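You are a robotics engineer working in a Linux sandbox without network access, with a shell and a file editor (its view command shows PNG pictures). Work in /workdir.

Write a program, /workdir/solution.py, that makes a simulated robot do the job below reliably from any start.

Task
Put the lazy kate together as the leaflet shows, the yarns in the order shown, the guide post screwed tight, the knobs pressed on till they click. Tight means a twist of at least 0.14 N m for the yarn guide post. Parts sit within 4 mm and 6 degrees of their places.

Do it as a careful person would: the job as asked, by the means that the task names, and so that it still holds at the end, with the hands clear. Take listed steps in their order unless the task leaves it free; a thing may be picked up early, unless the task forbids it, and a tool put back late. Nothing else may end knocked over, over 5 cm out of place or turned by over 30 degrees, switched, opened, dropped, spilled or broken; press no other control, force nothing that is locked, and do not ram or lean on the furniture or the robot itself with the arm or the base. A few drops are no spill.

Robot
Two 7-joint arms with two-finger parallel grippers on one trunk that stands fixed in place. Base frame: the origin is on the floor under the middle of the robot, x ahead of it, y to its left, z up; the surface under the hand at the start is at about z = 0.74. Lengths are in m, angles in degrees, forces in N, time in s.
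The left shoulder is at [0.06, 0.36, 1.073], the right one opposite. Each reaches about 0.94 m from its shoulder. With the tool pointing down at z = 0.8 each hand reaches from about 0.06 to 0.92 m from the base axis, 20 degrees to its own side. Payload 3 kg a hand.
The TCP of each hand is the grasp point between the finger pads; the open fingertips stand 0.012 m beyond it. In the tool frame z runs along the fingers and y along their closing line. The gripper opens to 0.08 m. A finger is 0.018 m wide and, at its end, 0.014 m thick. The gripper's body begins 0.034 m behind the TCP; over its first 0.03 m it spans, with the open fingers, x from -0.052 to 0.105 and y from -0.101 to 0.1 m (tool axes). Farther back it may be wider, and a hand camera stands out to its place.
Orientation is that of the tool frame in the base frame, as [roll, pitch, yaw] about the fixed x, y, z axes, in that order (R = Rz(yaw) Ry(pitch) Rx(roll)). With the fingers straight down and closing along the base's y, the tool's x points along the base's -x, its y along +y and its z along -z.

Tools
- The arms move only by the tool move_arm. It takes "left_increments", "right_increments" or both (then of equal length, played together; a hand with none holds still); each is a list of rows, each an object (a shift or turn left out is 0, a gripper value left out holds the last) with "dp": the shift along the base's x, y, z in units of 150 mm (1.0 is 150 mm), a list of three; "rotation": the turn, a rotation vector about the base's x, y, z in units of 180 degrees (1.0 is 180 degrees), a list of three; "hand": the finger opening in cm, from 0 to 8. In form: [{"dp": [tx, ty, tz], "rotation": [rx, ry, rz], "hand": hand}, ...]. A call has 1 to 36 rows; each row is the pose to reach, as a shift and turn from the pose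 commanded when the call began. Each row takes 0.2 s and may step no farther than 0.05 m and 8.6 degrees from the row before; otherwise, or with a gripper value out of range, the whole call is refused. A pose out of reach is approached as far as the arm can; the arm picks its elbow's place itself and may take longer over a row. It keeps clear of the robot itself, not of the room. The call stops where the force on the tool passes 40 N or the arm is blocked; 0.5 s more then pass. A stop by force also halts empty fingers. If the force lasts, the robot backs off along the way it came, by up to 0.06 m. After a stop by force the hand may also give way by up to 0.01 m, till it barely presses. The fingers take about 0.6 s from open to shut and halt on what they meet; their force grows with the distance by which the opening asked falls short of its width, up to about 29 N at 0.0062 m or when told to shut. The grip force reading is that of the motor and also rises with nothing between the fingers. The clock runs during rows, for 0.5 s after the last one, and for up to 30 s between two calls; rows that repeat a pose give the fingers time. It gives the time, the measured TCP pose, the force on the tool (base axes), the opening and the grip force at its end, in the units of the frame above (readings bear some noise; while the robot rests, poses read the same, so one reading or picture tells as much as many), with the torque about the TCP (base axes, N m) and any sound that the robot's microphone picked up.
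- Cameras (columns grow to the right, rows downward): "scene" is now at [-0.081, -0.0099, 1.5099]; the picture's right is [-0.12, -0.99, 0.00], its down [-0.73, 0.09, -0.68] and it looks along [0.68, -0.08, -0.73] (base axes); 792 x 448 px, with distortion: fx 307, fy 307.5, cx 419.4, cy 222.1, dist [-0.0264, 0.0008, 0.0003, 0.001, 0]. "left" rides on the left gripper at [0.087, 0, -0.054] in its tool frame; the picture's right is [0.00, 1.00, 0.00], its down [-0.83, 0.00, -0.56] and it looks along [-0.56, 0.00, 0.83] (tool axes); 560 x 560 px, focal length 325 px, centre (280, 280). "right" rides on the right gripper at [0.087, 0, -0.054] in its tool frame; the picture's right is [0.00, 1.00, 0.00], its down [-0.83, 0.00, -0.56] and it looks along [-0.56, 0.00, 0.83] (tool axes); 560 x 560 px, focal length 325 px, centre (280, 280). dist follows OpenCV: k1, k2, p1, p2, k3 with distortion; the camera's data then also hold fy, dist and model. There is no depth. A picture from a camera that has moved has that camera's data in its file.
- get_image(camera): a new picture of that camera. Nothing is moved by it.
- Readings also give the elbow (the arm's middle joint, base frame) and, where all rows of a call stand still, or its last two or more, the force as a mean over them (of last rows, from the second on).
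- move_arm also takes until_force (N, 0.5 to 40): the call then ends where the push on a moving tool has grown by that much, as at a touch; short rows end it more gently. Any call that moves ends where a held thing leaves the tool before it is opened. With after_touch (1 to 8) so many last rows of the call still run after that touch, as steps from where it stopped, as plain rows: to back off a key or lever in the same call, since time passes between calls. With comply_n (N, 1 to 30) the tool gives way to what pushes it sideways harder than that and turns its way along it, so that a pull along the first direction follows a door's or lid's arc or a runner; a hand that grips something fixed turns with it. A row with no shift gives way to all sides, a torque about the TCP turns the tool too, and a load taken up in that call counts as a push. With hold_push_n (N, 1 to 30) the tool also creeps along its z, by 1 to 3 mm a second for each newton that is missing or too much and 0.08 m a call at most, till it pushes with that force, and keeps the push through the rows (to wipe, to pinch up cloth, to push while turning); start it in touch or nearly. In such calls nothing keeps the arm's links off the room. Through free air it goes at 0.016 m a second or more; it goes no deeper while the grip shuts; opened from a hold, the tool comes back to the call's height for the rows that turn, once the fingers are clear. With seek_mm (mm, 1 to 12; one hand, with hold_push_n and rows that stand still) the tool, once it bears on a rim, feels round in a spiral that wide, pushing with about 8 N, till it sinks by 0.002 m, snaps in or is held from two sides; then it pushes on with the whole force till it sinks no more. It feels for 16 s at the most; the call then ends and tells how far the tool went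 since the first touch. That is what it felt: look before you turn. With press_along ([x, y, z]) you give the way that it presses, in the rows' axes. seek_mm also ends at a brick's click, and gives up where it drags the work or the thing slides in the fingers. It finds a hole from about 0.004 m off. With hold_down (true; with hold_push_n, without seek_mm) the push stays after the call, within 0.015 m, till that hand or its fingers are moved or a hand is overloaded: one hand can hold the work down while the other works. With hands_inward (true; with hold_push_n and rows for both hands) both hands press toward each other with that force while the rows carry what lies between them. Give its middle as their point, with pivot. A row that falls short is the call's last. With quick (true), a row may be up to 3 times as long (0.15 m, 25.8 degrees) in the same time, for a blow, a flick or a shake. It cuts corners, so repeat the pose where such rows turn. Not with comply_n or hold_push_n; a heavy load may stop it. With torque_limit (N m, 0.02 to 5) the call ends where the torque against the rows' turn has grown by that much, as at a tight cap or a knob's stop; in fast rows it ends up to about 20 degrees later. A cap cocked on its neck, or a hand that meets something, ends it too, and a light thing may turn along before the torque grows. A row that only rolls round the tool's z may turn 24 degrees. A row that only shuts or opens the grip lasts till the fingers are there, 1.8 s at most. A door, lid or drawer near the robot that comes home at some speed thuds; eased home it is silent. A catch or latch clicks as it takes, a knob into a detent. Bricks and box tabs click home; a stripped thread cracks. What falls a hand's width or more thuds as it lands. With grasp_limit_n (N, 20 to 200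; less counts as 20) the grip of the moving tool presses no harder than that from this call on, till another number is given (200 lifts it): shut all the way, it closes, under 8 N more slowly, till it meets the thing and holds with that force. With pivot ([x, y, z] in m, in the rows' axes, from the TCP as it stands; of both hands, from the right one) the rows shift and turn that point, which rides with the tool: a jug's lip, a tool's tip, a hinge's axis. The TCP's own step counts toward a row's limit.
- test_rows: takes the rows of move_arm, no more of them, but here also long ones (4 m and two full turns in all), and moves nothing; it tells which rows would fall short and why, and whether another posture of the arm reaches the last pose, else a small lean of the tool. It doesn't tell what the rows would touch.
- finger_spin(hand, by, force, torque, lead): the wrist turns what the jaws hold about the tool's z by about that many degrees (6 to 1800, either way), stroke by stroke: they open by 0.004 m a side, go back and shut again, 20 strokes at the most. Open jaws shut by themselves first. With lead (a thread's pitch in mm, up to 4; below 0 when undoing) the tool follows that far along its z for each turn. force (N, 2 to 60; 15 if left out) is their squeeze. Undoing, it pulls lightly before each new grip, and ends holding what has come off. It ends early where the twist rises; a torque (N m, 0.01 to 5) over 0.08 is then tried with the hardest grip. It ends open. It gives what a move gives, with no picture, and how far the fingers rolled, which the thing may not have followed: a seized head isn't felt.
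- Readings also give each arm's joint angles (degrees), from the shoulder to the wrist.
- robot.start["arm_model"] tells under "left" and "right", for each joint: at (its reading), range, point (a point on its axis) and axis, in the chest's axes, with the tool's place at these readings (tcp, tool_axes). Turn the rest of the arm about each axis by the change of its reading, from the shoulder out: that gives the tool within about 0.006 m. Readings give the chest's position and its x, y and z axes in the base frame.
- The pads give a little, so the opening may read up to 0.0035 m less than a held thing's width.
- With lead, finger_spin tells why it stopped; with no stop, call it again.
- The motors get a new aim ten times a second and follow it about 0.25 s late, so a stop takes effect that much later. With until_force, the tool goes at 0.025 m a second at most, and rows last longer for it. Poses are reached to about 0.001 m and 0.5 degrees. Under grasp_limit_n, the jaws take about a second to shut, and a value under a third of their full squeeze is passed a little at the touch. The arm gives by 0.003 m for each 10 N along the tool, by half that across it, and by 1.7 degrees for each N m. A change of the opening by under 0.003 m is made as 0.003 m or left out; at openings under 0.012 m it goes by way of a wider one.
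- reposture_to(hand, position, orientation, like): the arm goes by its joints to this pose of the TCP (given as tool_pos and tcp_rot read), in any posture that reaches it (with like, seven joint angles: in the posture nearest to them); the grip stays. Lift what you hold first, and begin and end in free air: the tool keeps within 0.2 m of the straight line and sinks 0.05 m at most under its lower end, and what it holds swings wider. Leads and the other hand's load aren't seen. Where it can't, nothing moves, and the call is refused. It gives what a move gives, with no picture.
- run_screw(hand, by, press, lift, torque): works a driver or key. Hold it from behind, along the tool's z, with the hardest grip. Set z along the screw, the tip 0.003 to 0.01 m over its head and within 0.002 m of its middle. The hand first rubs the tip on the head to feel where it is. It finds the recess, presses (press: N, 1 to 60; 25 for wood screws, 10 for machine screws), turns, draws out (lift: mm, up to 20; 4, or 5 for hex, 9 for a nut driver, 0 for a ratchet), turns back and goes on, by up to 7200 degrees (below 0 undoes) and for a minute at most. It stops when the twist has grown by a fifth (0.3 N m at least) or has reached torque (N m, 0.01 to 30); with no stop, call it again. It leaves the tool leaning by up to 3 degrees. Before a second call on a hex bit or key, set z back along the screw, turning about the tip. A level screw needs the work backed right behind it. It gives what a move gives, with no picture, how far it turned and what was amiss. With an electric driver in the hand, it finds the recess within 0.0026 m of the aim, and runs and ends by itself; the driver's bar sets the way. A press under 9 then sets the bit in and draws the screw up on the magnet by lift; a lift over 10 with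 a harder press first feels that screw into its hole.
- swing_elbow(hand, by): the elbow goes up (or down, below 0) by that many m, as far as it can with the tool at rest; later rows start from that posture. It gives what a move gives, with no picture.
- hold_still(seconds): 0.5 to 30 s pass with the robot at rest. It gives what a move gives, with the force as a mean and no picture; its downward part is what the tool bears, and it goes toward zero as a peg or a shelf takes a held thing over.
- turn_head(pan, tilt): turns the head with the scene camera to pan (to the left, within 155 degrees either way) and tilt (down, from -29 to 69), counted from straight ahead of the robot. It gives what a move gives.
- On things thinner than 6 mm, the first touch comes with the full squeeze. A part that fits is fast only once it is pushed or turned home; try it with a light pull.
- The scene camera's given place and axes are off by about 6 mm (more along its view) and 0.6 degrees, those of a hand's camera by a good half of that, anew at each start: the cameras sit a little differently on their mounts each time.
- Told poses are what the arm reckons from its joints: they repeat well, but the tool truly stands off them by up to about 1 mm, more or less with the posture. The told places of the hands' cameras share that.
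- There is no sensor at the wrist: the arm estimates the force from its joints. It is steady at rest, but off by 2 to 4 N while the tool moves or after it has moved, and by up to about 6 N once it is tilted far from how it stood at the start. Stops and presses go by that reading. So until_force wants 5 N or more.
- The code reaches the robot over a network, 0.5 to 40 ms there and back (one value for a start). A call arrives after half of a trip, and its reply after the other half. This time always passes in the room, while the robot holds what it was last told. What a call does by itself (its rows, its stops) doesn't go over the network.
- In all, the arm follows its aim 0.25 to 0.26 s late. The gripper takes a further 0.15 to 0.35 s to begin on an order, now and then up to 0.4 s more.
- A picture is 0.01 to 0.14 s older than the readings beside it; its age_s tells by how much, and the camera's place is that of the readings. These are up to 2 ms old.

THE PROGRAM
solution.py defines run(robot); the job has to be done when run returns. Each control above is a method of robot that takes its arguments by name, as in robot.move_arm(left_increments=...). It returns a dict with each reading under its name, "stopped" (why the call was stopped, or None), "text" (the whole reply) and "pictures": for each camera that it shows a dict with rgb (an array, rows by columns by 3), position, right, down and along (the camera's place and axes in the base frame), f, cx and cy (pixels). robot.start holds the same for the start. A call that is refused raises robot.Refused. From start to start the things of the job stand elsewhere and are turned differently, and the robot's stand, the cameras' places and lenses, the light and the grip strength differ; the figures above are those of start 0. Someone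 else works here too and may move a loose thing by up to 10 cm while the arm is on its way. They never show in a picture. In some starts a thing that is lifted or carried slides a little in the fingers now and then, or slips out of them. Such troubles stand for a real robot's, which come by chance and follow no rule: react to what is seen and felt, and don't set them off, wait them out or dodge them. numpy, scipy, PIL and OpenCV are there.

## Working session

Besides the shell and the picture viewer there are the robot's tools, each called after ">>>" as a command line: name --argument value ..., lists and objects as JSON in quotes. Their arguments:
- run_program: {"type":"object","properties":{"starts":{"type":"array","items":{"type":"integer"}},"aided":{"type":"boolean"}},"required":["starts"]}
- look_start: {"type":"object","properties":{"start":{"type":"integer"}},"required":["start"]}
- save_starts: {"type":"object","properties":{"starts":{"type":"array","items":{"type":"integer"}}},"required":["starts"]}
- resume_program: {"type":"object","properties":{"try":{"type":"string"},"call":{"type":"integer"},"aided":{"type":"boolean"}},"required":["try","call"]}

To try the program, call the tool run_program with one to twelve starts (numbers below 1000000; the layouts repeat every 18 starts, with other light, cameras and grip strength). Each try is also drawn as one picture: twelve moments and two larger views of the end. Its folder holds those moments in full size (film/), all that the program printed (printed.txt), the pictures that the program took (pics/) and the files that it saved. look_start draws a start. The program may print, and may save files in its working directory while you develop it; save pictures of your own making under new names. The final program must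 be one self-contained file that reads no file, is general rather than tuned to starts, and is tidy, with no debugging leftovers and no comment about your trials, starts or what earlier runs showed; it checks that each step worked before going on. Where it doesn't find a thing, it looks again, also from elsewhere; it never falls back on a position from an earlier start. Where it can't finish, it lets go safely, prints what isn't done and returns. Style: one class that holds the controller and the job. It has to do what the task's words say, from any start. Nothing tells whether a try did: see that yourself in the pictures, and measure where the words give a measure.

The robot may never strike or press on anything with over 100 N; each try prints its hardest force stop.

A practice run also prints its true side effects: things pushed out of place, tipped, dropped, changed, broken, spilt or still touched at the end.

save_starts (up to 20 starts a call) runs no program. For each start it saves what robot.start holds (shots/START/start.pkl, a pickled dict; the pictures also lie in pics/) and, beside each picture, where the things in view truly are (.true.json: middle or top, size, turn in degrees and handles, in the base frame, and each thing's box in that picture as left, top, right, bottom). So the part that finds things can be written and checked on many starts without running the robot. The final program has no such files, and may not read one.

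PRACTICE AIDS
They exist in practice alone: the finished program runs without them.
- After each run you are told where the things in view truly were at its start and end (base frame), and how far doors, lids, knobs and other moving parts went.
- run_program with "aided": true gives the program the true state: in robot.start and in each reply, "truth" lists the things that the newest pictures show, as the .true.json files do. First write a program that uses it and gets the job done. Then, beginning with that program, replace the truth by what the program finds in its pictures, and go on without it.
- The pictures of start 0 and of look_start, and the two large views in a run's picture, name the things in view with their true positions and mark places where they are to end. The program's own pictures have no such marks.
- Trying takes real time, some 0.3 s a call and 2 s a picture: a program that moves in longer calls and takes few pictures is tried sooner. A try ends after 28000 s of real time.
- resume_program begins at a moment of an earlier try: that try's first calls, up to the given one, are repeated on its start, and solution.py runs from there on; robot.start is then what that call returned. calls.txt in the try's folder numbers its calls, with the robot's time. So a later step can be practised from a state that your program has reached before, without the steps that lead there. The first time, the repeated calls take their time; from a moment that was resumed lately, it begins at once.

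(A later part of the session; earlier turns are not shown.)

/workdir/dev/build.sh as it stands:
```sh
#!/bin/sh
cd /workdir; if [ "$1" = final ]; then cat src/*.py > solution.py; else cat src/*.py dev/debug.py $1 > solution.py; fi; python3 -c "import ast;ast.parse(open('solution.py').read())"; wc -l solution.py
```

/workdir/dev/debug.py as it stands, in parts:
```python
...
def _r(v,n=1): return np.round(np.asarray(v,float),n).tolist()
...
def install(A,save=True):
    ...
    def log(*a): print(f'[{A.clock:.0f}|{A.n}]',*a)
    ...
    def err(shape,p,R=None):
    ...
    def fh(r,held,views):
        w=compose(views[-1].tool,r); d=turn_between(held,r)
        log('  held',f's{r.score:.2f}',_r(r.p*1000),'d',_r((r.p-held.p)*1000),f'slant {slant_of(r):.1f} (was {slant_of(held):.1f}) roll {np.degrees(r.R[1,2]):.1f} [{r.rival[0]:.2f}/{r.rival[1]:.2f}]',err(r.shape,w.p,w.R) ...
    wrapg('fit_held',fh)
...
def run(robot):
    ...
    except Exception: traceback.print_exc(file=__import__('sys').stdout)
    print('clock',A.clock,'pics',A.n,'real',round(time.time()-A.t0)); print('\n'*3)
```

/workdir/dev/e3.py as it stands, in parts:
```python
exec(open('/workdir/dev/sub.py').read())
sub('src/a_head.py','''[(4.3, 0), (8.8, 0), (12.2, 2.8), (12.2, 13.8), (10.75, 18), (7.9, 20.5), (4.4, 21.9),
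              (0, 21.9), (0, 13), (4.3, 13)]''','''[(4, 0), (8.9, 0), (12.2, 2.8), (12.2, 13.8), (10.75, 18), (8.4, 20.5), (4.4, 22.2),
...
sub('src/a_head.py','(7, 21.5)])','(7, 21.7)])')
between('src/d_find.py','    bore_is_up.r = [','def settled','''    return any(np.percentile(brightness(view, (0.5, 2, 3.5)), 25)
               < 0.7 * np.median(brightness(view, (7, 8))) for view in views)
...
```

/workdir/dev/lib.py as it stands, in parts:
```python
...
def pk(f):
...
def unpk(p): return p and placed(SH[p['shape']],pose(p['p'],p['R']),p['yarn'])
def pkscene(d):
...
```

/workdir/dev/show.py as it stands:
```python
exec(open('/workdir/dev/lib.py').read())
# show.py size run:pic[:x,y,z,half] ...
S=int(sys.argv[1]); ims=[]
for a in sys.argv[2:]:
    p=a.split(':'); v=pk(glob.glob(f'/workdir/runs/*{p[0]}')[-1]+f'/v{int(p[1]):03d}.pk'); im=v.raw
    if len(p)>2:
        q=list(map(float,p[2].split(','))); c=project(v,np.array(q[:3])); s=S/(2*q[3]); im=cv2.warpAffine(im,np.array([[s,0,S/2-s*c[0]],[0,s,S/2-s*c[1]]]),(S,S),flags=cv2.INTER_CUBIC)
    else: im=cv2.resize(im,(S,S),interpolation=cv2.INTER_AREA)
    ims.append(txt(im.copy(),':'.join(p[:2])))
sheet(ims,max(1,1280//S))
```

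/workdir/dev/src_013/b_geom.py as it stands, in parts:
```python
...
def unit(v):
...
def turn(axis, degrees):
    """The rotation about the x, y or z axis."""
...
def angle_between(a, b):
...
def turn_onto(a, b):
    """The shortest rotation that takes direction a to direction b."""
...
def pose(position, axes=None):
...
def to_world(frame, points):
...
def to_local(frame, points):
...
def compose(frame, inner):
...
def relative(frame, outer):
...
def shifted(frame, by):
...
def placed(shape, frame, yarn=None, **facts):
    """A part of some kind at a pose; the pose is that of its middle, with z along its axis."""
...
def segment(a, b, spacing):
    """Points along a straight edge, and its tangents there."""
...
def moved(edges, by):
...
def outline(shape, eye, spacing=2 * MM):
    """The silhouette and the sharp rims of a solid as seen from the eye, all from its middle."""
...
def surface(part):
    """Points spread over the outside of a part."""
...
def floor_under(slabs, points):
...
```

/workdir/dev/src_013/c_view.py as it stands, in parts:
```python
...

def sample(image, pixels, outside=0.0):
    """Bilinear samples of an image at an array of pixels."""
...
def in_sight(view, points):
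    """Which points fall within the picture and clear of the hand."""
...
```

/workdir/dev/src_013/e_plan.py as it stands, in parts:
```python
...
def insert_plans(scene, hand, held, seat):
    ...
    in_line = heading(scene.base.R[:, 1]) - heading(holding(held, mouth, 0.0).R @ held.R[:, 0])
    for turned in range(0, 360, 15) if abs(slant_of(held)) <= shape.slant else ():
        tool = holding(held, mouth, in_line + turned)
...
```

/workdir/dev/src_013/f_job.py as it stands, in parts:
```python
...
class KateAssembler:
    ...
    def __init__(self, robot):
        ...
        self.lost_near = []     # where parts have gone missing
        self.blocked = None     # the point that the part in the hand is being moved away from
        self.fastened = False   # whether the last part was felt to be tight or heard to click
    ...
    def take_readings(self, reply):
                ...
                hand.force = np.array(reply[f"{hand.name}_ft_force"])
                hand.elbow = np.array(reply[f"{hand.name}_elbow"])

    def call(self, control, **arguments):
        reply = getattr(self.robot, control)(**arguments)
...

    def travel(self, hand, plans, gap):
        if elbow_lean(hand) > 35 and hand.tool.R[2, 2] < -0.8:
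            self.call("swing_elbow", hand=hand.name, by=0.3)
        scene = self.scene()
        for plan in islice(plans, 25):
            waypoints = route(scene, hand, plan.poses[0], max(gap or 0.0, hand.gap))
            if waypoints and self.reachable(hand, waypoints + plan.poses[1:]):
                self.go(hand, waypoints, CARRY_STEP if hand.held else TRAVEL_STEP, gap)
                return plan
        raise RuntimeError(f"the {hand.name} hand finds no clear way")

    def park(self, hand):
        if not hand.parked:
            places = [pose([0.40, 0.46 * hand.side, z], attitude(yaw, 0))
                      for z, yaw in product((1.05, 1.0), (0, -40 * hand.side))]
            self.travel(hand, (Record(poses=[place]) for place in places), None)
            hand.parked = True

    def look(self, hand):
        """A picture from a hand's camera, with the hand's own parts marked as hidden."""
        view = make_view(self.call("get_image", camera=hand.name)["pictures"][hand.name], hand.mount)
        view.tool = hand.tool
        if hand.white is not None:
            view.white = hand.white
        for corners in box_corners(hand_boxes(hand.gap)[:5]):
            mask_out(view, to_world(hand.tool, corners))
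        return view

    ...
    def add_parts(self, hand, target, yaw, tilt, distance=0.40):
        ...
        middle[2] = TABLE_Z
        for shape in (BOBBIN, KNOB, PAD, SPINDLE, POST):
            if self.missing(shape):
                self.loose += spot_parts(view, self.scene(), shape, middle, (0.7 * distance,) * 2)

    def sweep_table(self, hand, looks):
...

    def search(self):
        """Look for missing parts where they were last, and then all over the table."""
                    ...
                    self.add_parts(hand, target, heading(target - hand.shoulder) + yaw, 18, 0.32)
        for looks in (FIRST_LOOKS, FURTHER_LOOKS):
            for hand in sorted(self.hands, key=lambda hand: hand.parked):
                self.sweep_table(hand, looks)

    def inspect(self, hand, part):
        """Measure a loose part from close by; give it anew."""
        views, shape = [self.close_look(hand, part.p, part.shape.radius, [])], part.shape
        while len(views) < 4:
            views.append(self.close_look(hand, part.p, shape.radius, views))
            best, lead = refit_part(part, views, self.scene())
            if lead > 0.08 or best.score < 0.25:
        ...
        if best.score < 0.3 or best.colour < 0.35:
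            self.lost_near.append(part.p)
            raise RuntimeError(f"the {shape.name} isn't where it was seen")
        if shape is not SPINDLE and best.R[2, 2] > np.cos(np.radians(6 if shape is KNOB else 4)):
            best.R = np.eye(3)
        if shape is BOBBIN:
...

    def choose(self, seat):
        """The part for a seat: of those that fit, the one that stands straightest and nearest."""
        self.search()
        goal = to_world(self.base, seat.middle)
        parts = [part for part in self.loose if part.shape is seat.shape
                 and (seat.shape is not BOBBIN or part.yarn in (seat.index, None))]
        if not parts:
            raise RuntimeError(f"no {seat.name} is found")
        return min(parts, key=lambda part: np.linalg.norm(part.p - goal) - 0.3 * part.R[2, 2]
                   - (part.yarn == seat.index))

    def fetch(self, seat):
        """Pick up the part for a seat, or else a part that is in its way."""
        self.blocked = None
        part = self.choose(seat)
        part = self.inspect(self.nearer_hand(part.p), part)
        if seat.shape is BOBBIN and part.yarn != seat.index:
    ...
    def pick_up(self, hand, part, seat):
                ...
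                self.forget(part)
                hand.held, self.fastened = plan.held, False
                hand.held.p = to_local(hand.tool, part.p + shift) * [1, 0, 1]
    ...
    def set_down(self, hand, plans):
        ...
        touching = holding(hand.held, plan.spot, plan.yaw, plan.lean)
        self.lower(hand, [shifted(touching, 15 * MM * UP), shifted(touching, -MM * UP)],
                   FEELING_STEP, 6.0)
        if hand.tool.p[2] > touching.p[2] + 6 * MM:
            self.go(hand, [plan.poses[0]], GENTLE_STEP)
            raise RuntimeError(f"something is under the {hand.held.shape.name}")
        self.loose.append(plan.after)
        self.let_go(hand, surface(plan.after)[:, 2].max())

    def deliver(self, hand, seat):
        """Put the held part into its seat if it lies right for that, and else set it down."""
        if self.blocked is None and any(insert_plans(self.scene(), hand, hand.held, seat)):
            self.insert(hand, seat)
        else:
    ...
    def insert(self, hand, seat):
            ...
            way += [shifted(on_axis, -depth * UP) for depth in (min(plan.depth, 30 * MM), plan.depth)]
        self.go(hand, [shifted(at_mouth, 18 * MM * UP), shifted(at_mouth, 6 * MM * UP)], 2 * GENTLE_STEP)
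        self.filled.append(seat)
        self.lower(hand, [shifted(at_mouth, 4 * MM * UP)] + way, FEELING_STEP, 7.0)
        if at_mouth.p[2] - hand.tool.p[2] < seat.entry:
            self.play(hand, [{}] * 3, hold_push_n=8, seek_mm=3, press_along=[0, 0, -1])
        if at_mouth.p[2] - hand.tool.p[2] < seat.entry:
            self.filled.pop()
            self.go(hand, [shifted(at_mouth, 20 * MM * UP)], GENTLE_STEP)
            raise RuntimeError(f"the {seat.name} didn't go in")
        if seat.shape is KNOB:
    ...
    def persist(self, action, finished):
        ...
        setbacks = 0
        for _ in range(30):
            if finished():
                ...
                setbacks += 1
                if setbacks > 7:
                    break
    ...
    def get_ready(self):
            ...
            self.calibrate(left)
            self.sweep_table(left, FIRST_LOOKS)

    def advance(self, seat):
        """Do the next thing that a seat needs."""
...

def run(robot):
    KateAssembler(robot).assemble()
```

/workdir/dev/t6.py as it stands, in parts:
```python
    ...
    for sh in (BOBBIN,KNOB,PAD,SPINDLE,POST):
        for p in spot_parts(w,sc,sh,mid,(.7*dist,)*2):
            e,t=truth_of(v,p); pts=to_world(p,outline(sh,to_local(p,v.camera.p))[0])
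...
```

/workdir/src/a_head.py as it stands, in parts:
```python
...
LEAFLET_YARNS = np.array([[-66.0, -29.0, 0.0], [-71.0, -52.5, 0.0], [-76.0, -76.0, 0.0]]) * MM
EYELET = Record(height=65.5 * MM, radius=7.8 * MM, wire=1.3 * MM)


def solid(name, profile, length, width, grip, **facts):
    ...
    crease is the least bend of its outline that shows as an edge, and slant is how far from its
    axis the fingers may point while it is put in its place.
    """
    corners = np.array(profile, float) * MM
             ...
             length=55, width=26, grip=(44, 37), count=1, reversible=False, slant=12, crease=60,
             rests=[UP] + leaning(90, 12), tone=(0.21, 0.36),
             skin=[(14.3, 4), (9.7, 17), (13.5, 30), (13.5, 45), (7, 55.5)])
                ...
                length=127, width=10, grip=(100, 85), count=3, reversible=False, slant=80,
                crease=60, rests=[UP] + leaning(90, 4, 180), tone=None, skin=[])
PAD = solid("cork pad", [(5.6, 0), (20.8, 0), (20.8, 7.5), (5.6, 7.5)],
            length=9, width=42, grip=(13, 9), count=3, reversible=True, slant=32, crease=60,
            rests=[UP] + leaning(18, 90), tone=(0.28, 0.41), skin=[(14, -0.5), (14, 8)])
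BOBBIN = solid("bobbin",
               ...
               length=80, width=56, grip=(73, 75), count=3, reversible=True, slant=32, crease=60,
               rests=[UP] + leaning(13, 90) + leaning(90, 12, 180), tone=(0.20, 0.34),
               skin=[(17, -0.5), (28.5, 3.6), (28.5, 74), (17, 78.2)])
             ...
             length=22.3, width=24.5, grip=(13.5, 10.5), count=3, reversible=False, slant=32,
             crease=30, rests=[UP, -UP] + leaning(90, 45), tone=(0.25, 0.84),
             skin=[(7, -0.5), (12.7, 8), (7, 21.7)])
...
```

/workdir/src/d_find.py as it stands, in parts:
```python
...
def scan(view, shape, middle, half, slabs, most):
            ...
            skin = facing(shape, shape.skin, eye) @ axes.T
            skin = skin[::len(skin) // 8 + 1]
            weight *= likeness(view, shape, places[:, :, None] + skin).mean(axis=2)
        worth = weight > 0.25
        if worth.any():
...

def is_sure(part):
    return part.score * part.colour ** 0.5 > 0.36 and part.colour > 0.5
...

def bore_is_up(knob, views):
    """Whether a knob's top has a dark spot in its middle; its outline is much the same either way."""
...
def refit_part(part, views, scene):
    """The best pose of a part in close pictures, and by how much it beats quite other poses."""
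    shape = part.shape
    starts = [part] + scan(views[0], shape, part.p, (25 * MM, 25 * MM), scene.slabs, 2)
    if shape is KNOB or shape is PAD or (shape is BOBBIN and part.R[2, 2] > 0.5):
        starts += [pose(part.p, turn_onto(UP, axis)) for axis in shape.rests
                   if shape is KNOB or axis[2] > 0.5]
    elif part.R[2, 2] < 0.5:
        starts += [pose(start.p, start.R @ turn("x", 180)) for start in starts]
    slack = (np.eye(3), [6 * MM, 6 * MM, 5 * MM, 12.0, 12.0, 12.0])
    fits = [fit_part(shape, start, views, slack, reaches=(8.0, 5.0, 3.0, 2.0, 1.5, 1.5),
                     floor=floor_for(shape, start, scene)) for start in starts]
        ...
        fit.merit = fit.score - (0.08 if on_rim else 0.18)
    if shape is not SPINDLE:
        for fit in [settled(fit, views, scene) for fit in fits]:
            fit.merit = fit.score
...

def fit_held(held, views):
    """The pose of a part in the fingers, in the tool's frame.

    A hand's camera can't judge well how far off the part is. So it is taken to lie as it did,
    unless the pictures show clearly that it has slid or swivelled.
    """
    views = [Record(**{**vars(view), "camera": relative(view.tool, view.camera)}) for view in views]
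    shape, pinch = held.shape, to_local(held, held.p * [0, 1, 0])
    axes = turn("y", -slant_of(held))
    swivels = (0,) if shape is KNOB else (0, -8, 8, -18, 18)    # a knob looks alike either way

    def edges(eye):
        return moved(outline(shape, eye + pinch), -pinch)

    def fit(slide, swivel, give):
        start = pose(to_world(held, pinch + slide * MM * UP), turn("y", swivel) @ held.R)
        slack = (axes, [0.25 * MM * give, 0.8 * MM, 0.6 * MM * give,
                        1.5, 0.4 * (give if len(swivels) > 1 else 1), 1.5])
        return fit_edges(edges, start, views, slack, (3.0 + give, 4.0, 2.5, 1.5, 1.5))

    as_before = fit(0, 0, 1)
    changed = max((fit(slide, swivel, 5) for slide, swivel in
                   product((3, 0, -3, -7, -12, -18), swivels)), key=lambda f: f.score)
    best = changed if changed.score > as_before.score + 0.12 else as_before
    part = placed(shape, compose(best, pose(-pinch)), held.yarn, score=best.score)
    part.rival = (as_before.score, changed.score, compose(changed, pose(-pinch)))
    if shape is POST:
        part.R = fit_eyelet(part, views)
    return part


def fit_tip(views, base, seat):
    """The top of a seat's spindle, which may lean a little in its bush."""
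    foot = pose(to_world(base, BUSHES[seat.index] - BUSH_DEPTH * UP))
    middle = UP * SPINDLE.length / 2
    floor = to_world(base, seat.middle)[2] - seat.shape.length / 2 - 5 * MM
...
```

```bash
cd /workdir && cat > dev/e4.py <<'E'
exec(open('/workdir/dev/sub.py').read())
between('src/d_find.py','def fit_held(','def fit_tip(','''def fit_held(held, views):
    """The pose of a part in the fingers, in the tool's frame.

    A hand's camera can't judge well how far off the part is. So of the poses that suit the
    pictures, the one is taken that asks for the least change; a slide downward asks for little.
    """
    views = [Record(**{**vars(view), "camera": relative(view.tool, view.camera)}) for view in views]
    shape, pinch = held.shape, to_local(held, held.p * [0, 1, 0])
    axes = turn("y", -slant_of(held))
    swivels = () if shape is KNOB else (0, -8, 8, -18, 18)      # a knob looks alike either way

    def edges(eye):
        return moved(outline(shape, eye + pinch), -pinch)

    def fit(slide, swivel, give, swivel_give):
        start = pose(to_world(held, pinch + slide * MM * UP), turn("y", swivel) @ held.R)
        slack = (axes, [0.25 * MM * give, 0.8 * MM, 0.6 * MM * give, 1.5, swivel_give, 1.5])
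        return fit_edges(edges, start, views, slack, (3.0 + give, 4.0, 2.5, 1.5, 1.5))

    def merit(fit):
        shift = (to_local(held, fit.p) - pinch) / MM
        return (fit.score - 0.02 * np.hypot(shift[0], shift[1]) - 0.03 * max(shift[2], -0.2 * shift[2])
                - 0.02 * angle_between(fit.R[:, 2], held.R[:, 2]))

    slides = (3, 0, -3, -7, -12, -18)
    fits = [fit(0, 0, 1, 0.4)] + [fit(slide, 0, 5, 0.4) for slide in slides]
    fits += [fit(slide, swivel, 5, 2.0) for slide, swivel in product(slides, swivels)]
    best = max(fits, key=merit)
    part = placed(shape, compose(best, pose(-pinch)), held.yarn, score=best.score)
    if shape is POST:
        part.R = fit_eyelet(part, views)
    return part


''')
sub('dev/debug.py'," [{r.rival[0]:.2f}/{r.rival[1]:.2f}]","")
sub('src/d_find.py','''            skin = skin[::len(skin) // 8 + 1]
            weight *= likeness(view, shape, places[:, :, None] + skin).mean(axis=2)
''','''            skin = skin[::len(skin) // 8 + 1]
            weight *= likeness(view, shape, places[:, :, None] + skin).sum(axis=2) / max(len(skin), 1)
''')
E
python3 dev/e4.py
cat > dev/t7.py <<'E'
exec(open('/workdir/dev/sur.py').read())
k=int(sys.argv[1]); J=[]
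for d in sorted(glob.glob('/workdir/runs/'+(sys.argv[2] if len(sys.argv)>2 else '013_start*'))):
    prev=-1
    for l in open(d+'/printed.txt'):
        m=re.match(r'\[\d+\|(\d+)\]\s+held .*err(\[.*?\])',l)
        if m: J.append((d,int(m[1]),m[2]))
for d,n,old in J[k::2]:
    if d[-3:]=='114' and n>112 or d[-3:]=='117' and n>23: continue
    vs=[pk(f'{d}/v{n:03d}.pk')]; w=pk(f'{d}/v{n-1:03d}.pk')
    if w.d['held'] and not any(j[:2]==(d,n-1) for j in J): vs=[w]+vs
    held=unpk(vs[0].d['held']); r=fit_held(held,vs); W=compose(vs[-1].tool,r); W=placed(r.shape,W)
    e,t=truth_of(vs[-1],W); 
    if t is None or e>.03: continue
    E=to_local(W,np.array(t['centre']))-(UP*.01 if r.shape is POST else 0); dt=angle_between(W.R[:,2],UP)-t['tilt']
    print(d[-3:],n,r.shape.name,'lat %.1f ax %.1f dtilt %.1f s%.2f'%(np.hypot(*E[:2])*1000,-E[2]*1000,dt,r.score),'old',old,'d',((r.p-held.p)*1000).round(1),'%.0f'%slant_of(r))
E
python3 dev/t7.py 0 > dev/t7_0.out & python3 dev/t7.py 1 > dev/t7_1.out; wait; cat dev/t7_?.out | wc -l;  cat dev/t7_?.out | python3 -c "
import sys,re
for l in sorted(sys.stdin):
    a=re.search(r'lat (\S+) ax (\S+) dtilt (\S+) s(\S+)',l); a=[abs(float(x)) for x in a.groups()]
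    if a[0]>2.2 or a[1]>2.5 or a[2]>3 or a[3]<.3 or l.startswith('117'): print(l,end='')"
```

```text
151
108 72 cork pad lat 2.4 ax -1.8 dtilt 2.4 s0.48 old [-1.9, 0.6, 5.4] d [1.9 0.2 0.7] -35
109 47 spindle lat 2.4 ax -0.6 dtilt 0.3 s0.57 old [0.8, -1.7, -0.1] d [-1.2  0.8  0.4] 0
111 48 spindle lat 3.0 ax -2.4 dtilt -1.8 s0.60 old [1.9, 2.4, -2.5] d [-0.1  1.  -1.3] -10
114 112 knob lat 1.6 ax 2.3 dtilt -179.6 s0.50 old [0.6, 1.1, 2.5] d [-1.3  0.1  2.4] -0
115 39 spindle lat 2.8 ax -0.0 dtilt 0.1 s0.53 old [2.4, -0.3, 0.0] d [-0.6  0.7  0.1] -18
117 23 guide post lat 0.9 ax -0.4 dtilt 0.1 s0.54 old [-2.4, -3.0, -1.2] d [-0.7 -0.3  1.4] 63
119 46 spindle lat 2.5 ax 0.1 dtilt 0.4 s0.41 old [-0.8, -2.4, 0.1] d [-0.   0.6 -0.2] 0
123 118 knob lat 2.1 ax -0.1 dtilt -4.7 s0.62 old [-0.4, 2.4, 0.2] d [ 1.6 -0.3 -1.2] 0
```

```bash
cd /workdir && cat > dev/e5.py <<'E'
exec(open('/workdir/dev/sub.py').read())
A='src/a_head.py'; Dd='src/d_find.py'; P='src/e_plan.py'; J='src/f_job.py'
sub(A,'''    axis the fingers may point while it is put in its place.
''','''    axis the fingers may point while it is put in its place. sure is the score of an outline from
    which on it is hardly ever mistaken.
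''')
sub(A,'rests=[UP] + leaning(90, 12), tone=(0.21, 0.36),','rests=[UP] + leaning(90, 12), sure=0.57, tone=(0.21, 0.36),')
sub(A,'rests=[UP] + leaning(90, 4, 180), tone=None','rests=[UP] + leaning(90, 4, 180), sure=0.42, tone=None')
sub(A,'rests=[UP] + leaning(18, 90), tone=(0.28, 0.41), skin','rests=[UP] + leaning(18, 90), sure=0.48, tone=(0.28, 0.41),\n            skin')
sub(A,'leaning(90, 12, 180), tone=(0.20, 0.34),','leaning(90, 12, 180), sure=0.42, tone=(0.20, 0.34),')
sub(A,'leaning(90, 45), tone=','leaning(90, 45), sure=0.44, tone=')
sub(A,'EYELET = Record(height=65.5 * MM, radius=7.8 * MM, wire=1.3 * MM)\n','EYELET = Record(height=65.5 * MM, radius=7.8 * MM, wire=1.3 * MM)\nTHREAD_OVERRUN = 14.0       # how far past whole turns the post goes, from its first thread to tight\n')
between(Dd,'def is_sure(','def bore_is_up(','''def share_in_sight(view, part):
    points = outline(part.shape, to_local(part, view.camera.p), 4 * MM)[0]
    return in_sight(view, to_world(part, points)).mean()


def spot_parts(view, scene, shape, middle, half, allowance):
    """The parts of a kind that one picture shows around a point, besides the known ones."""
    found = []
    slack = (np.eye(3), [4 * MM, 4 * MM, 3 * MM, 8.0, 8.0, 8.0])
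    for guess in scan(view, shape, middle, half, scene.slabs, 8):
        part = fit_part(shape, guess, [view], slack, reaches=(3.0, 2.0, 1.5),
                        floor=floor_for(shape, guess, scene))
        if (part.score > shape.sure - allowance and part.colour > 0.5 - allowance
                and share_in_sight(view, part) > 0.45 and not on_leaflet(view, scene.leaflet, part.p)
                and (shape is not SPINDLE or spindle_is_real(view, scene, part))):
            found.append(part)
            mask_out(view, surface(part), 3)
    return found


def spindle_is_real(view, scene, spindle):
    """Any two lines look like a spindle, so it has to stand in a hole or show where it ends."""
    axis, sight = spindle.R[:, 2], unit(view.camera.p - spindle.p)

    def sides(low, high):
        across = SPINDLE.radius * unit(np.cross(axis, sight))
        lines = [segment(low * MM * axis, high * MM * axis, MM) for _ in range(2)]
        return min(edge_strength(view, *image_edges(view, *moved(line, spindle.p + s * across))).mean()
                   for line, s in zip(lines, (1, -1)))

    if abs(axis @ sight) > np.cos(np.radians(15)):
        return False
    if axis[2] > 0.9:
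        return np.linalg.norm((scene.holes - spindle.p)[:, :2], axis=1).min() < 6 * MM
    spindle.sides = [sides(*x) for x in ((-95, -70), (-50, -17), (-17, 17), (17, 50), (70, 95))]
    body = min(sides(low, low + 34) for low in (-51, -17, 17))
    return body > 0.2 and max(sides(-95, -70), sides(70, 95)) < 0.5 * body


''')
sub(P,'''    for turned in range(0, 360, 15) if abs''','''    in_line += THREAD_OVERRUN if shape is POST else 0.0
    for turned in range(0, 360, 15) if abs''')
sub(J,'''        self.blocked = None     # the point''','''        self.illusions = []     # what looked like parts from afar, but not from close by
        self.allowance = 0.0    # how much worse than usual a part may look, once one isn't found
        self.misses = 0         # how often the part in the hand has failed to go in
        self.blocked = None     # the point''')
sub(J,'''                hand.elbow = np.array(reply[f"{hand.name}_elbow"])
''','''                hand.elbow = np.array(reply[f"{hand.name}_elbow"])
                hand.joints = reply[f"{hand.name}_joint angles"]
''')
between(J,'    def travel(','    def look(','''    def travel(self, hand, plans, gap):
        self.ease_arm(hand)
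        scene = self.scene()
        for plan in islice(plans, 25):
            waypoints = route(scene, hand, plan.poses[0], max(gap or 0.0, hand.gap))
            if waypoints and self.reachable(hand, waypoints + plan.poses[1:]):
                self.go(hand, waypoints, CARRY_STEP if hand.held else TRAVEL_STEP, gap)
                return plan
        raise RuntimeError(f"the {hand.name} hand finds no clear way")

    def ease_arm(self, hand):
        """Bring an arm whose shoulder has wound up, or whose elbow has sunk, to its usual posture."""
        if max(abs(hand.joints[0]), abs(hand.joints[2])) > (150 if hand.held else 115):
            self.move(hand, [within_reach(hand, pose([*hand.tool.p[:2], 1.08], hand.tool.R))], CARRY_STEP)
            self.call("reposture_to", hand=hand.name, position=[0.5, 0.36 * hand.side, 1.08],
                      orientation=[180.0, 0.0, 180.0], like=[0, -15, 0, 140, 0, 50, 0])
        elif elbow_lean(hand) > 35 and hand.tool.R[2, 2] < -0.8:
            self.call("swing_elbow", hand=hand.name, by=0.3)

    def park(self, hand):
        if not hand.parked:
            places = [pose([0.40, 0.46 * hand.side, z], attitude(yaw, 0))
                      for z, yaw in product((1.05, 1.0), (0, -40 * hand.side))]
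            self.travel(hand, (Record(poses=[place]) for place in places), None)
            hand.parked = True

''')
sub(J,'''        for shape in (BOBBIN, KNOB, PAD, SPINDLE, POST):
            if self.missing(shape):
                self.loose += spot_parts(view, self.scene(), shape, middle, (0.7 * distance,) * 2)
''','''        for shape in filter(self.missing, (BOBBIN, KNOB, PAD, SPINDLE, POST)):
            for part in spot_parts(view, self.scene(), shape, middle, (0.7 * distance,) * 2,
                                   self.allowance):
                if not any(other.shape is shape and np.linalg.norm(other.p - part.p) < 20 * MM
                           and part.score < other.score + 0.1 for other in self.illusions):
                    self.loose.append(part)
''')
sub(J,'''        for looks in (FIRST_LOOKS, FURTHER_LOOKS):
            for hand in sorted(self.hands, key=lambda hand: hand.parked):
                self.sweep_table(hand, looks)
''','''        for looks in rounds:
            for hand in sorted(self.hands, key=lambda hand: hand.parked):
                self.sweep_table(hand, looks)
''')
sub(J,'    def search(self):','    def search(self, rounds=(FIRST_LOOKS, FURTHER_LOOKS)):')
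sub(J,'''            self.lost_near.append(part.p)
            raise RuntimeError(f"the {shape.name} isn't where it was seen")
''','''            self.lost_near.append(part.p)
            self.illusions.append(part)
            raise RuntimeError(f"the {shape.name} isn't where it was seen")
''')
between(J,'    def choose(','    def fetch(','''    def choose(self, seat):
        """The part for a seat: of those that fit, the one that stands straightest and nearest."""
        def fitting():
            return [part for part in self.loose if part.shape is seat.shape
                    and (seat.shape is not BOBBIN or part.yarn in (seat.index, None))]

        if self.lost_near or not fitting():
            self.search()
        if not fitting():
            self.allowance, self.illusions = min(self.allowance + 0.08, 0.16), self.illusions[-1:]
            raise RuntimeError(f"no {seat.name} is found")
        goal = to_world(self.base, seat.middle)
        return min(fitting(), key=lambda part: np.linalg.norm(part.p - goal) - 0.3 * part.R[2, 2]
                   - (part.yarn == seat.index))

''')
sub(J,'hand.held, self.fastened = plan.held, False','hand.held, self.fastened, self.misses = plan.held, False, 0')
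sub(J,'touching.p[2] + 6 * MM:','touching.p[2] + 18 * MM:')
sub(J,'''        self.lower(hand, [shifted(touching, 15 * MM * UP), shifted(touching, -MM * UP)],''','''        self.lower(hand, [shifted(touching, 20 * MM * UP), shifted(touching, -MM * UP)],''')
sub(J,'''        self.loose.append(plan.after)
''','''        self.loose.append(placed(plan.after.shape, plan.after, plan.after.yarn, score=0.0))
''')
sub(J,'''        if self.blocked is None and any(insert_plans(self.scene(), hand, hand.held, seat)):
''','''        if (self.blocked is None and self.misses < 3
                and any(insert_plans(self.scene(), hand, hand.held, seat))):
''')
sub(J,'''        self.go(hand, [shifted(at_mouth, 18 * MM * UP), shifted(at_mouth, 6 * MM * UP)], 2 * GENTLE_STEP)
        self.filled.append(seat)
''','''        self.filled.append(seat)
        self.go(hand, [shifted(at_mouth, 18 * MM * UP), shifted(at_mouth, 6 * MM * UP)], 2 * GENTLE_STEP)
''')
sub(J,'''            self.filled.pop()
            self.go(hand, [shifted(at_mouth, 20''','''            self.filled.pop()
            self.misses += 1
            self.go(hand, [shifted(at_mouth, 20''')
sub(J,'''            self.sweep_table(left, FIRST_LOOKS)
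''','''            self.sweep_table(left, FIRST_LOOKS)
            self.search([FURTHER_LOOKS])
''')
sub(J,'if setbacks > 7:','if setbacks > 11:')
sub(J,'for _ in range(30):','for _ in range(40):')
E
python3 dev/e5.py && grep -n "filled.append" -B3 -A12 src/f_job.py | head -5; sed -i 's/spot_parts(w,sc,sh,mid,(.7\*dist,)\*2)/spot_parts(w,sc,sh,mid,(.7*dist,)*2,0)/' dev/t6.py
cat > dev/t8.py <<'E'
exec(open('/workdir/dev/sur.py').read())
o=spindle_is_real
def spindle_is_real(v,sc,p):
    r=o(v,sc,p); e,t=truth_of(v,p)
    if hasattr(p,'sides'): print(name,'TRUE' if e<.02 else '    ',r,'s%.2f'%p.score,np.round(p.sides,2),p.p.round(3),'e%.0f'%(e*1000))
    return r
for name,f,dist in surveys('013_start113'):
    if int(name[4:])>int(sys.argv[1]): break
    v=pk(f); sc=pkscene(v.d); w=hiding(v,sc.parts); mid=v.camera.p+v.camera.R[:,2]*dist*.9; mid[2]=TABLE_Z
    spot_parts(w,sc,SPINDLE,mid,(.7*dist,)*2,0)
E
time python3 dev/t8.py 50
```

```text
455-        way = [shifted(at_mouth, -min(plan.depth + 2 * MM, 12 * MM) * UP)]
456-        if plan.depth > 12 * MM:
457-            way += [shifted(on_axis, -depth * UP) for depth in (min(plan.depth, 30 * MM), plan.depth)]
458:        self.filled.append(seat)
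459-        self.go(hand, [shifted(at_mouth, 18 * MM * UP), shifted(at_mouth, 6 * MM * UP)], 2 * GENTLE_STEP)
113:010      False s0.63 [0.   0.69 0.69 0.66 0.59] [ 0.497 -0.35   0.753] e508
113:010      False s0.46 [0.57 0.36 0.62 0.63 0.64] [ 0.497 -0.014  0.753] e268
113:010      True s0.62 [0.08 0.62 0.64 0.65 0.16] [0.497 0.019 0.753] e257
113:010      False s0.54 [0.67 0.6  0.61 0.54 0.43] [ 0.497 -0.242  0.752] e417
113:010      False s0.54 [0.02 0.57 0.57 0.54 0.53] [ 0.792 -0.395  0.753] e497
113:011      True s0.53 [0.   0.5  0.57 0.51 0.13] [ 0.722 -0.513  0.753] e611
113:011      True s0.53 [0.02 0.6  0.56 0.45 0.  ] [ 0.556 -0.513  0.754] e636
113:011      False s0.55 [0.61 0.63 0.62 0.53 0.43] [ 0.792 -0.261  0.752] e366
113:011      False s0.56 [0.54 0.6  0.61 0.64 0.55] [ 0.791 -0.31   0.753] e413
113:011      False s0.53 [0.64 0.6  0.5  0.43 0.45] [ 0.791 -0.212  0.753] e318
113:019      False s0.51 [0.58 0.57 0.52 0.36 0.05] [0.704 0.274 0.754] e97
113:019      False s0.60 [0.49 0.46 0.46 0.46 0.61] [ 0.791 -0.     0.754] e126
113:038      False s0.45 [0.46 0.5  0.43 0.49 0.13] [0.792 0.035 0.753] e102
113:038      False s0.44 [0.   0.49 0.43 0.46 0.46] [ 0.792 -0.172  0.752] e277
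113:039      True s0.54 [0.11 0.7  0.54 0.81 0.12] [0.749 0.153 0.78 ] e36
113:039      False s0.58 [0.67 0.66 0.64 0.63 0.17] [0.794 0.033 0.753] e103
113:044      False s0.52 [0.59 0.57 0.57 0.53 0.39] [ 0.498 -0.247  0.752] e104
113:044      False s0.42 [0.29 0.4  0.51 0.55 0.26] [ 0.792 -0.177  0.752] e205
113:045      False s0.59 [0.63 0.64 0.66 0.65 0.63] [ 0.497 -0.355  0.754] e171
113:045      False s0.59 [0.6  0.63 0.64 0.66 0.64] [ 0.497 -0.392  0.754] e202
113:045      False s0.60 [0.6  0.62 0.64 0.68 0.66] [ 0.497 -0.38   0.754] e191
113:045      False s0.62 [0.65 0.64 0.65 0.64 0.44] [ 0.497 -0.245  0.753] e104
113:045      False s0.58 [0.64 0.67 0.65 0.63 0.63] [ 0.497 -0.307  0.753] e134
113:045      False s0.59 [0.62 0.66 0.66 0.66 0.65] [ 0.497 -0.327  0.754] e149
113:046      False s0.59 [0.55 0.59 0.6  0.63 0.19] [0.792 0.031 0.753] e143
113:046      False s0.59 [0.7  0.66 0.65 0.59 0.14] [ 0.497 -0.255  0.753] e108
113:046      False s0.57 [0.6  0.62 0.64 0.65 0.64] [ 0.792 -0.339  0.753] e236
113:046      False s0.56 [0.48 0.55 0.58 0.6  0.64] [ 0.792 -0.011  0.753] e179
113:047 TRUE True s0.44 [0.03 0.51 0.63 0.66 0.01] [ 0.594 -0.219  0.783] e3
113:047      False s0.61 [0.65 0.66 0.66 0.66 0.63] [ 0.792 -0.163  0.753] e208
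113:047      False s0.59 [0.62 0.64 0.65 0.66 0.68] [ 0.792 -0.212  0.753] e201
113:047      False s0.61 [0.65 0.66 0.66 0.65 0.32] [ 0.792 -0.14   0.753] e216
113:047      False s0.57 [0.62 0.63 0.63 0.65 0.66] [ 0.792 -0.262  0.753] e206
113:047      False s0.61 [0.61 0.64 0.66 0.67 0.68] [ 0.792 -0.2    0.753] e202
113:047      False s0.59 [0.6  0.62 0.65 0.67 0.68] [ 0.792 -0.229  0.753] e201
113:047      True s0.57 [0.   0.58 0.59 0.46 0.16] [ 0.726 -0.515  0.754] e327
113:048      False s0.58 [0.53 0.64 0.6  0.58 0.  ] [0.498 0.209 0.754] e246
113:048      False s0.62 [0.   0.63 0.58 0.56 0.35] [ 0.497 -0.245  0.754] e104
113:048      False s0.56 [0.67 0.54 0.57 0.63 0.57] [0.497 0.138 0.754] e246
113:049      False s0.61 [0.43 0.59 0.62 0.56 0.16] [0.792 0.047 0.753] e130
113:049      False s0.52 [0.4  0.55 0.61 0.59 0.16] [0.792 0.032 0.753] e142
113:050      False s0.50 [0.46 0.46 0.45 0.48 0.2 ] [0.793 0.031 0.753] e144
real	0m59.130s
user	0m59.375s
sys	0m0.175s
```

```bash
cd /workdir && python3 dev/show.py 420 t113:11 t113:47 t113:45 t113:44:0.593,-0.217,0.783,70 t113:45:0.593,-0.217,0.783,70 t113:46:0.593,-0.217,0.783,70
```

```text
(no output)
```

View /workdir/dev/o.png

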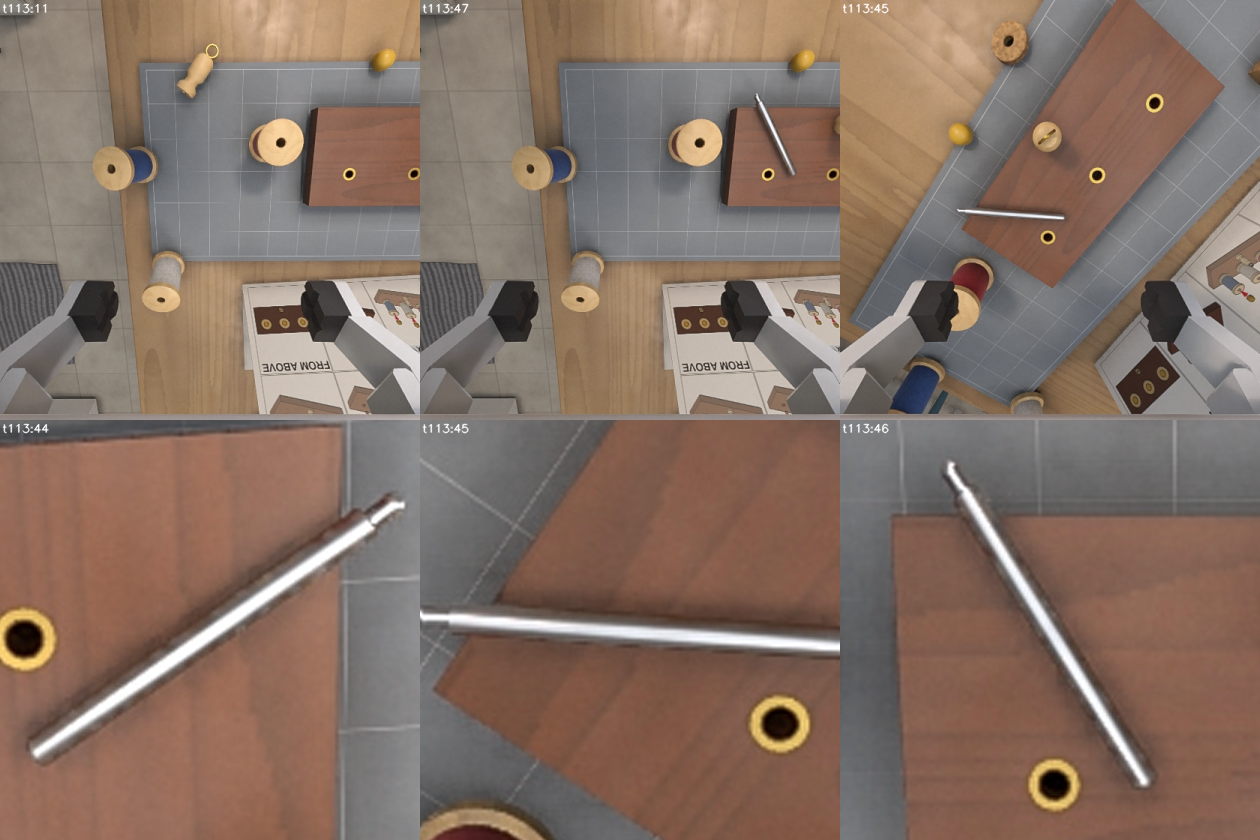

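```bash
cd /workdir && cat > dev/e6.py <<'E'
exec(open('/workdir/dev/sub.py').read())
A='src/a_head.py'; Dd='src/d_find.py'; P='src/e_plan.py'; J='src/f_job.py'
sub(A,'rests=[UP] + leaning(90, 4, 180), sure=0.42','rests=[UP], sure=0.42')
sub('src/c_view.py','''def sample(image''','''def on_level(view, pixels, z):
    """The points at some height that show at these pixels."""
    rays = np.c_[(pixels - view.centre) / view.f, np.ones(len(pixels))] @ view.camera.R.T
    return view.camera.p + rays * (z - view.camera.p[2]) / np.minimum(rays[:, 2:], -1e-3)


def sample(image''')
between(Dd,'def spindle_is_real(','def bore_is_up(','''def stands_in_hole(view, scene, spindle):
    """Whether an upright spindle has a hole under it, and isn't just that hole seen from above."""
    return (np.linalg.norm((scene.holes - spindle.p)[:, :2], axis=1).min() < 6 * MM
            and angle_between(spindle.R[:, 2], view.camera.p - spindle.p) > 15)


def spot_lying_spindles(view, scene, middle, half, allowance):
    """The spindles that lie around a point; they show as bright streaks without colour."""
    white = cv2.GaussianBlur(view.rgb.min(axis=2), (0, 0), 1.0)
    size = int(12 * MM * view.f / np.linalg.norm(view.camera.p - middle)) | 1
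    ground = cv2.morphologyEx(white, cv2.MORPH_OPEN, np.ones((size, size)))
    bright = (ground < (0.72 + allowance) * white) & (view.free > 0)
    count, labels, boxes, _ = cv2.connectedComponentsWithStats(bright.astype(np.uint8))
    found = []
    for label in np.flatnonzero(boxes[1:, 2:4].max(axis=1) > 3 * size) + 1:
        pixels = np.argwhere(labels == label)[:, ::-1]
        floors = sorted({TABLE_Z} | {frame.p[2] for frame, _ in scene.slabs})
        for floor in reversed(floors):
            points = on_level(view, pixels, floor + SPINDLE.radius)
            if floor_under(scene.slabs, points.mean(axis=0)) >= floor:
                break
        axes = np.linalg.svd(points - points.mean(axis=0), full_matrices=False)[2]
        along, across = ((points - points.mean(axis=0)) @ axes[:2].T).T
        place = points.mean(axis=0) + axes[0] * (along.min() + along.max()) / 2
        if (0.65 - allowance < np.ptp(along) / SPINDLE.length < 1.2 and across.std() < 3 * MM
                and (np.abs(place - middle)[:2] < half).all() and not on_leaflet(view, scene.leaflet, place)):
            found.append(placed(SPINDLE, pose(place, turn_onto(UP, axes[0])), score=0.5))
            found[-1].dbg = (np.ptp(along), across.std(), np.median((ground / white)[labels == label]))
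    return found


''')
sub(Dd,'spindle_is_real(view, scene, part)','stands_in_hole(view, scene, part)')
sub(Dd,'''    found = []
    slack = (np.eye(3), [4 * MM, 4 * MM, 3 * MM''','''    found = []
    slack =  (np.eye(3), [4 * MM, 4 * MM, 3 * MM''')
sub(Dd,'slack =  (','slack = (')
E
python3 dev/e6.py
cat > dev/t8.py <<'E'
exec(open('/workdir/dev/sur.py').read())
for name,f,dist in surveys(sys.argv[1]):
    v=pk(f); sc=pkscene(v.d); w=hiding(v,sc.parts); mid=v.camera.p+v.camera.R[:,2]*dist*.9; mid[2]=TABLE_Z
    R=spot_lying_spindles(w,sc,mid,(.7*dist,)*2,float(sys.argv[2])); hit=0
    for p in R:
        e,t=truth_of(v,p); ok=e<.02 and t['tilt']>45; hit+=ok
        print(name,'TRUE' if ok else 'rack' if e<.08 and t['tilt']<45 else '    ',p.p.round(3),p.R[:2,2].round(1),np.round(p.dbg,4),'e%.0f'%(e*1000))
    for t in v.d['truth']:
        if 'spindle' in t['name'] and t['tilt']>45 and not hit and in_sight(w,np.array(t['centre'])) and (np.abs(t['centre']-mid)[:2]<.7*dist).all(): print(name,'MISSED',t['centre'])
E
time python3 dev/t8.py '013_start*' 0 > dev/t8.out; grep -c TRUE dev/t8.out; grep -c MISS dev/t8.out;  grep -c rack dev/t8.out; grep TRUE dev/t8.out | head -8; grep MISS dev/t8.out | head; grep -v "TRUE\|MISS\|rack" dev/t8.out | head -20;  grep rack dev/t8.out | head -5
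```

```text
73
0
0
113:043 TRUE [ 0.593 -0.217  0.783] [0.8 0.5] [0.1263 0.0017 0.4594] e1
113:044 TRUE [ 0.593 -0.216  0.783] [0.8 0.5] [0.1257 0.0017 0.4595] e1
113:045 TRUE [ 0.594 -0.217  0.783] [0.8 0.5] [0.1255 0.0019 0.4338] e1
113:046 TRUE [ 0.594 -0.217  0.783] [0.8 0.5] [0.1262 0.0018 0.4509] e1
113:047 TRUE [ 0.593 -0.215  0.783] [0.8 0.5] [0.126  0.0017 0.48  ] e2
113:048 TRUE [ 0.594 -0.216  0.783] [0.8 0.5] [0.1245 0.0022 0.4338] e2
113:051 TRUE [ 0.603 -0.209  0.783] [0.8 0.5] [0.1013 0.0019 0.4223] e12
113:053 TRUE [ 0.594 -0.216  0.783] [0.8 0.5] [0.1263 0.0021 0.4648] e1
real	0m10.466s
user	0m10.320s
sys	0m0.398s
```

```bash
cd /workdir && cat > dev/e7.py <<'E'
exec(open('/workdir/dev/sub.py').read())
A='src/a_head.py'; Dd='src/d_find.py'; P='src/e_plan.py'; J='src/f_job.py'
sub(Dd,'''            found[-1].dbg = (np.ptp(along), across.std(), np.median((ground / white)[labels == label]))
''','')
sub(Dd,'''    found = []
    slack = (np.eye(3), [4 * MM, 4 * MM, 3 * MM''','''    found = spot_lying_spindles(view, scene, middle, half, allowance) if shape is SPINDLE else []
    slack = (np.eye(3), [4 * MM, 4 * MM, 3 * MM''')
sub(Dd,'''    starts = [part] + scan(views[0], shape, part.p, (25 * MM, 25 * MM), scene.slabs, 2)
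''','''    starts = [part]
    if shape is SPINDLE and part.R[2, 2] < 0.9:
        starts += spot_lying_spindles(views[0], scene, part.p, (0.1, 0.1), 0.0)
        starts += [pose(part.p + abs(rise) * part.shape.length / 2 * UP,
                        turn_onto(UP, part.R[:, 2] + rise * UP)) for rise in (-0.2, 0.2)]
    else:
        starts += scan(views[0], shape, part.p, (25 * MM, 25 * MM), scene.slabs, 2)
''')
sub(Dd,'''    if shape is not SPINDLE:
        for fit in [settled''','''    if shape is not SPINDLE or part.R[2, 2] < 0.9:
        for fit in [settled''')
sub(J,'''        views, shape = [self.close_look(hand, part.p, part.shape.radius, [])], part.shape
        while len(views) < 4:
            views.append(self.close_look(hand, part.p, shape.radius, views))
''','''        shape = part.shape
        radius = 30 * MM if shape is SPINDLE and part.R[2, 2] < 0.9 else shape.radius
        views = [self.close_look(hand, part.p, radius, [])]
        while len(views) < 4:
            views.append(self.close_look(hand, part.p, radius, views))
''')
between('dev/debug.py','def run(robot):',"    print('clock'",'''def chaos(A,plan,seed):
    rng=np.random.default_rng(seed); go=A.go; st=dict(armed=False)
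    pu=A.pick_up
    def pick(h,p,s):
        pu(h,p,s); st['armed']=plan.get(p.shape.name,0)>0 and (s.name,) not in st
        if st['armed']: st[(s.name,)]=1
    def g(hand,wps,step,gap=None):
        if hand.held and st['armed'] and step==CARRY_STEP:
            st['armed']=False; plan[hand.held.shape.name]-=1
            path=path_through(hand,wps,step); path=path[:max(1,int(len(path)*rng.uniform(.15,1)))]
            for i in range(0,len(path),20): A.play(hand,rows_for(hand,path[i:i+20]))
            A.log('CHAOS drop',hand.held.shape.name,_r(hand.tool.p,3))
            A.grip(hand,hand.held.shape.width+.006); A.robot.hold_still(seconds=1); A.grip(hand,0)
        go(hand,wps,step,gap)
    A.go=g; A.pick_up=pick
CHAOS={}; UPTO=13
def run(robot):
    A=KateAssembler(robot); install(A); del SEATS[UPTO:]
    if CHAOS: chaos(A,dict(CHAOS),int(abs(robot.start['right_tool_pos'][0])*1e4))
    lines=[]; pr=print
    def p2(*a,**k):
        s=' '.join(map(str,a)); pr(*a,**k)
        if s.startswith(('Setback','Giving','Not done','The lazy','The hands')) or 'LOST' in s: lines.append(f'{A.clock:.0f}:'+s[:70].replace('Setback: ',''))
    globals()['print']=p2
    try: A.assemble()
    except Exception: traceback.print_exc(file=__import__('sys').stdout); lines.append(traceback.format_exc()[-300:])
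    globals()['print']=pr
    print(' '*2600); print('; '.join(lines)[-900:])
''')
sub('dev/debug.py',"; print('\\n'*3)","")
E
python3 dev/e7.py; echo "CHAOS={'spindle':3}; UPTO=4" > dev/c1.py; dev/build.sh dev/c1.py
```

```text
1938 solution.py
```

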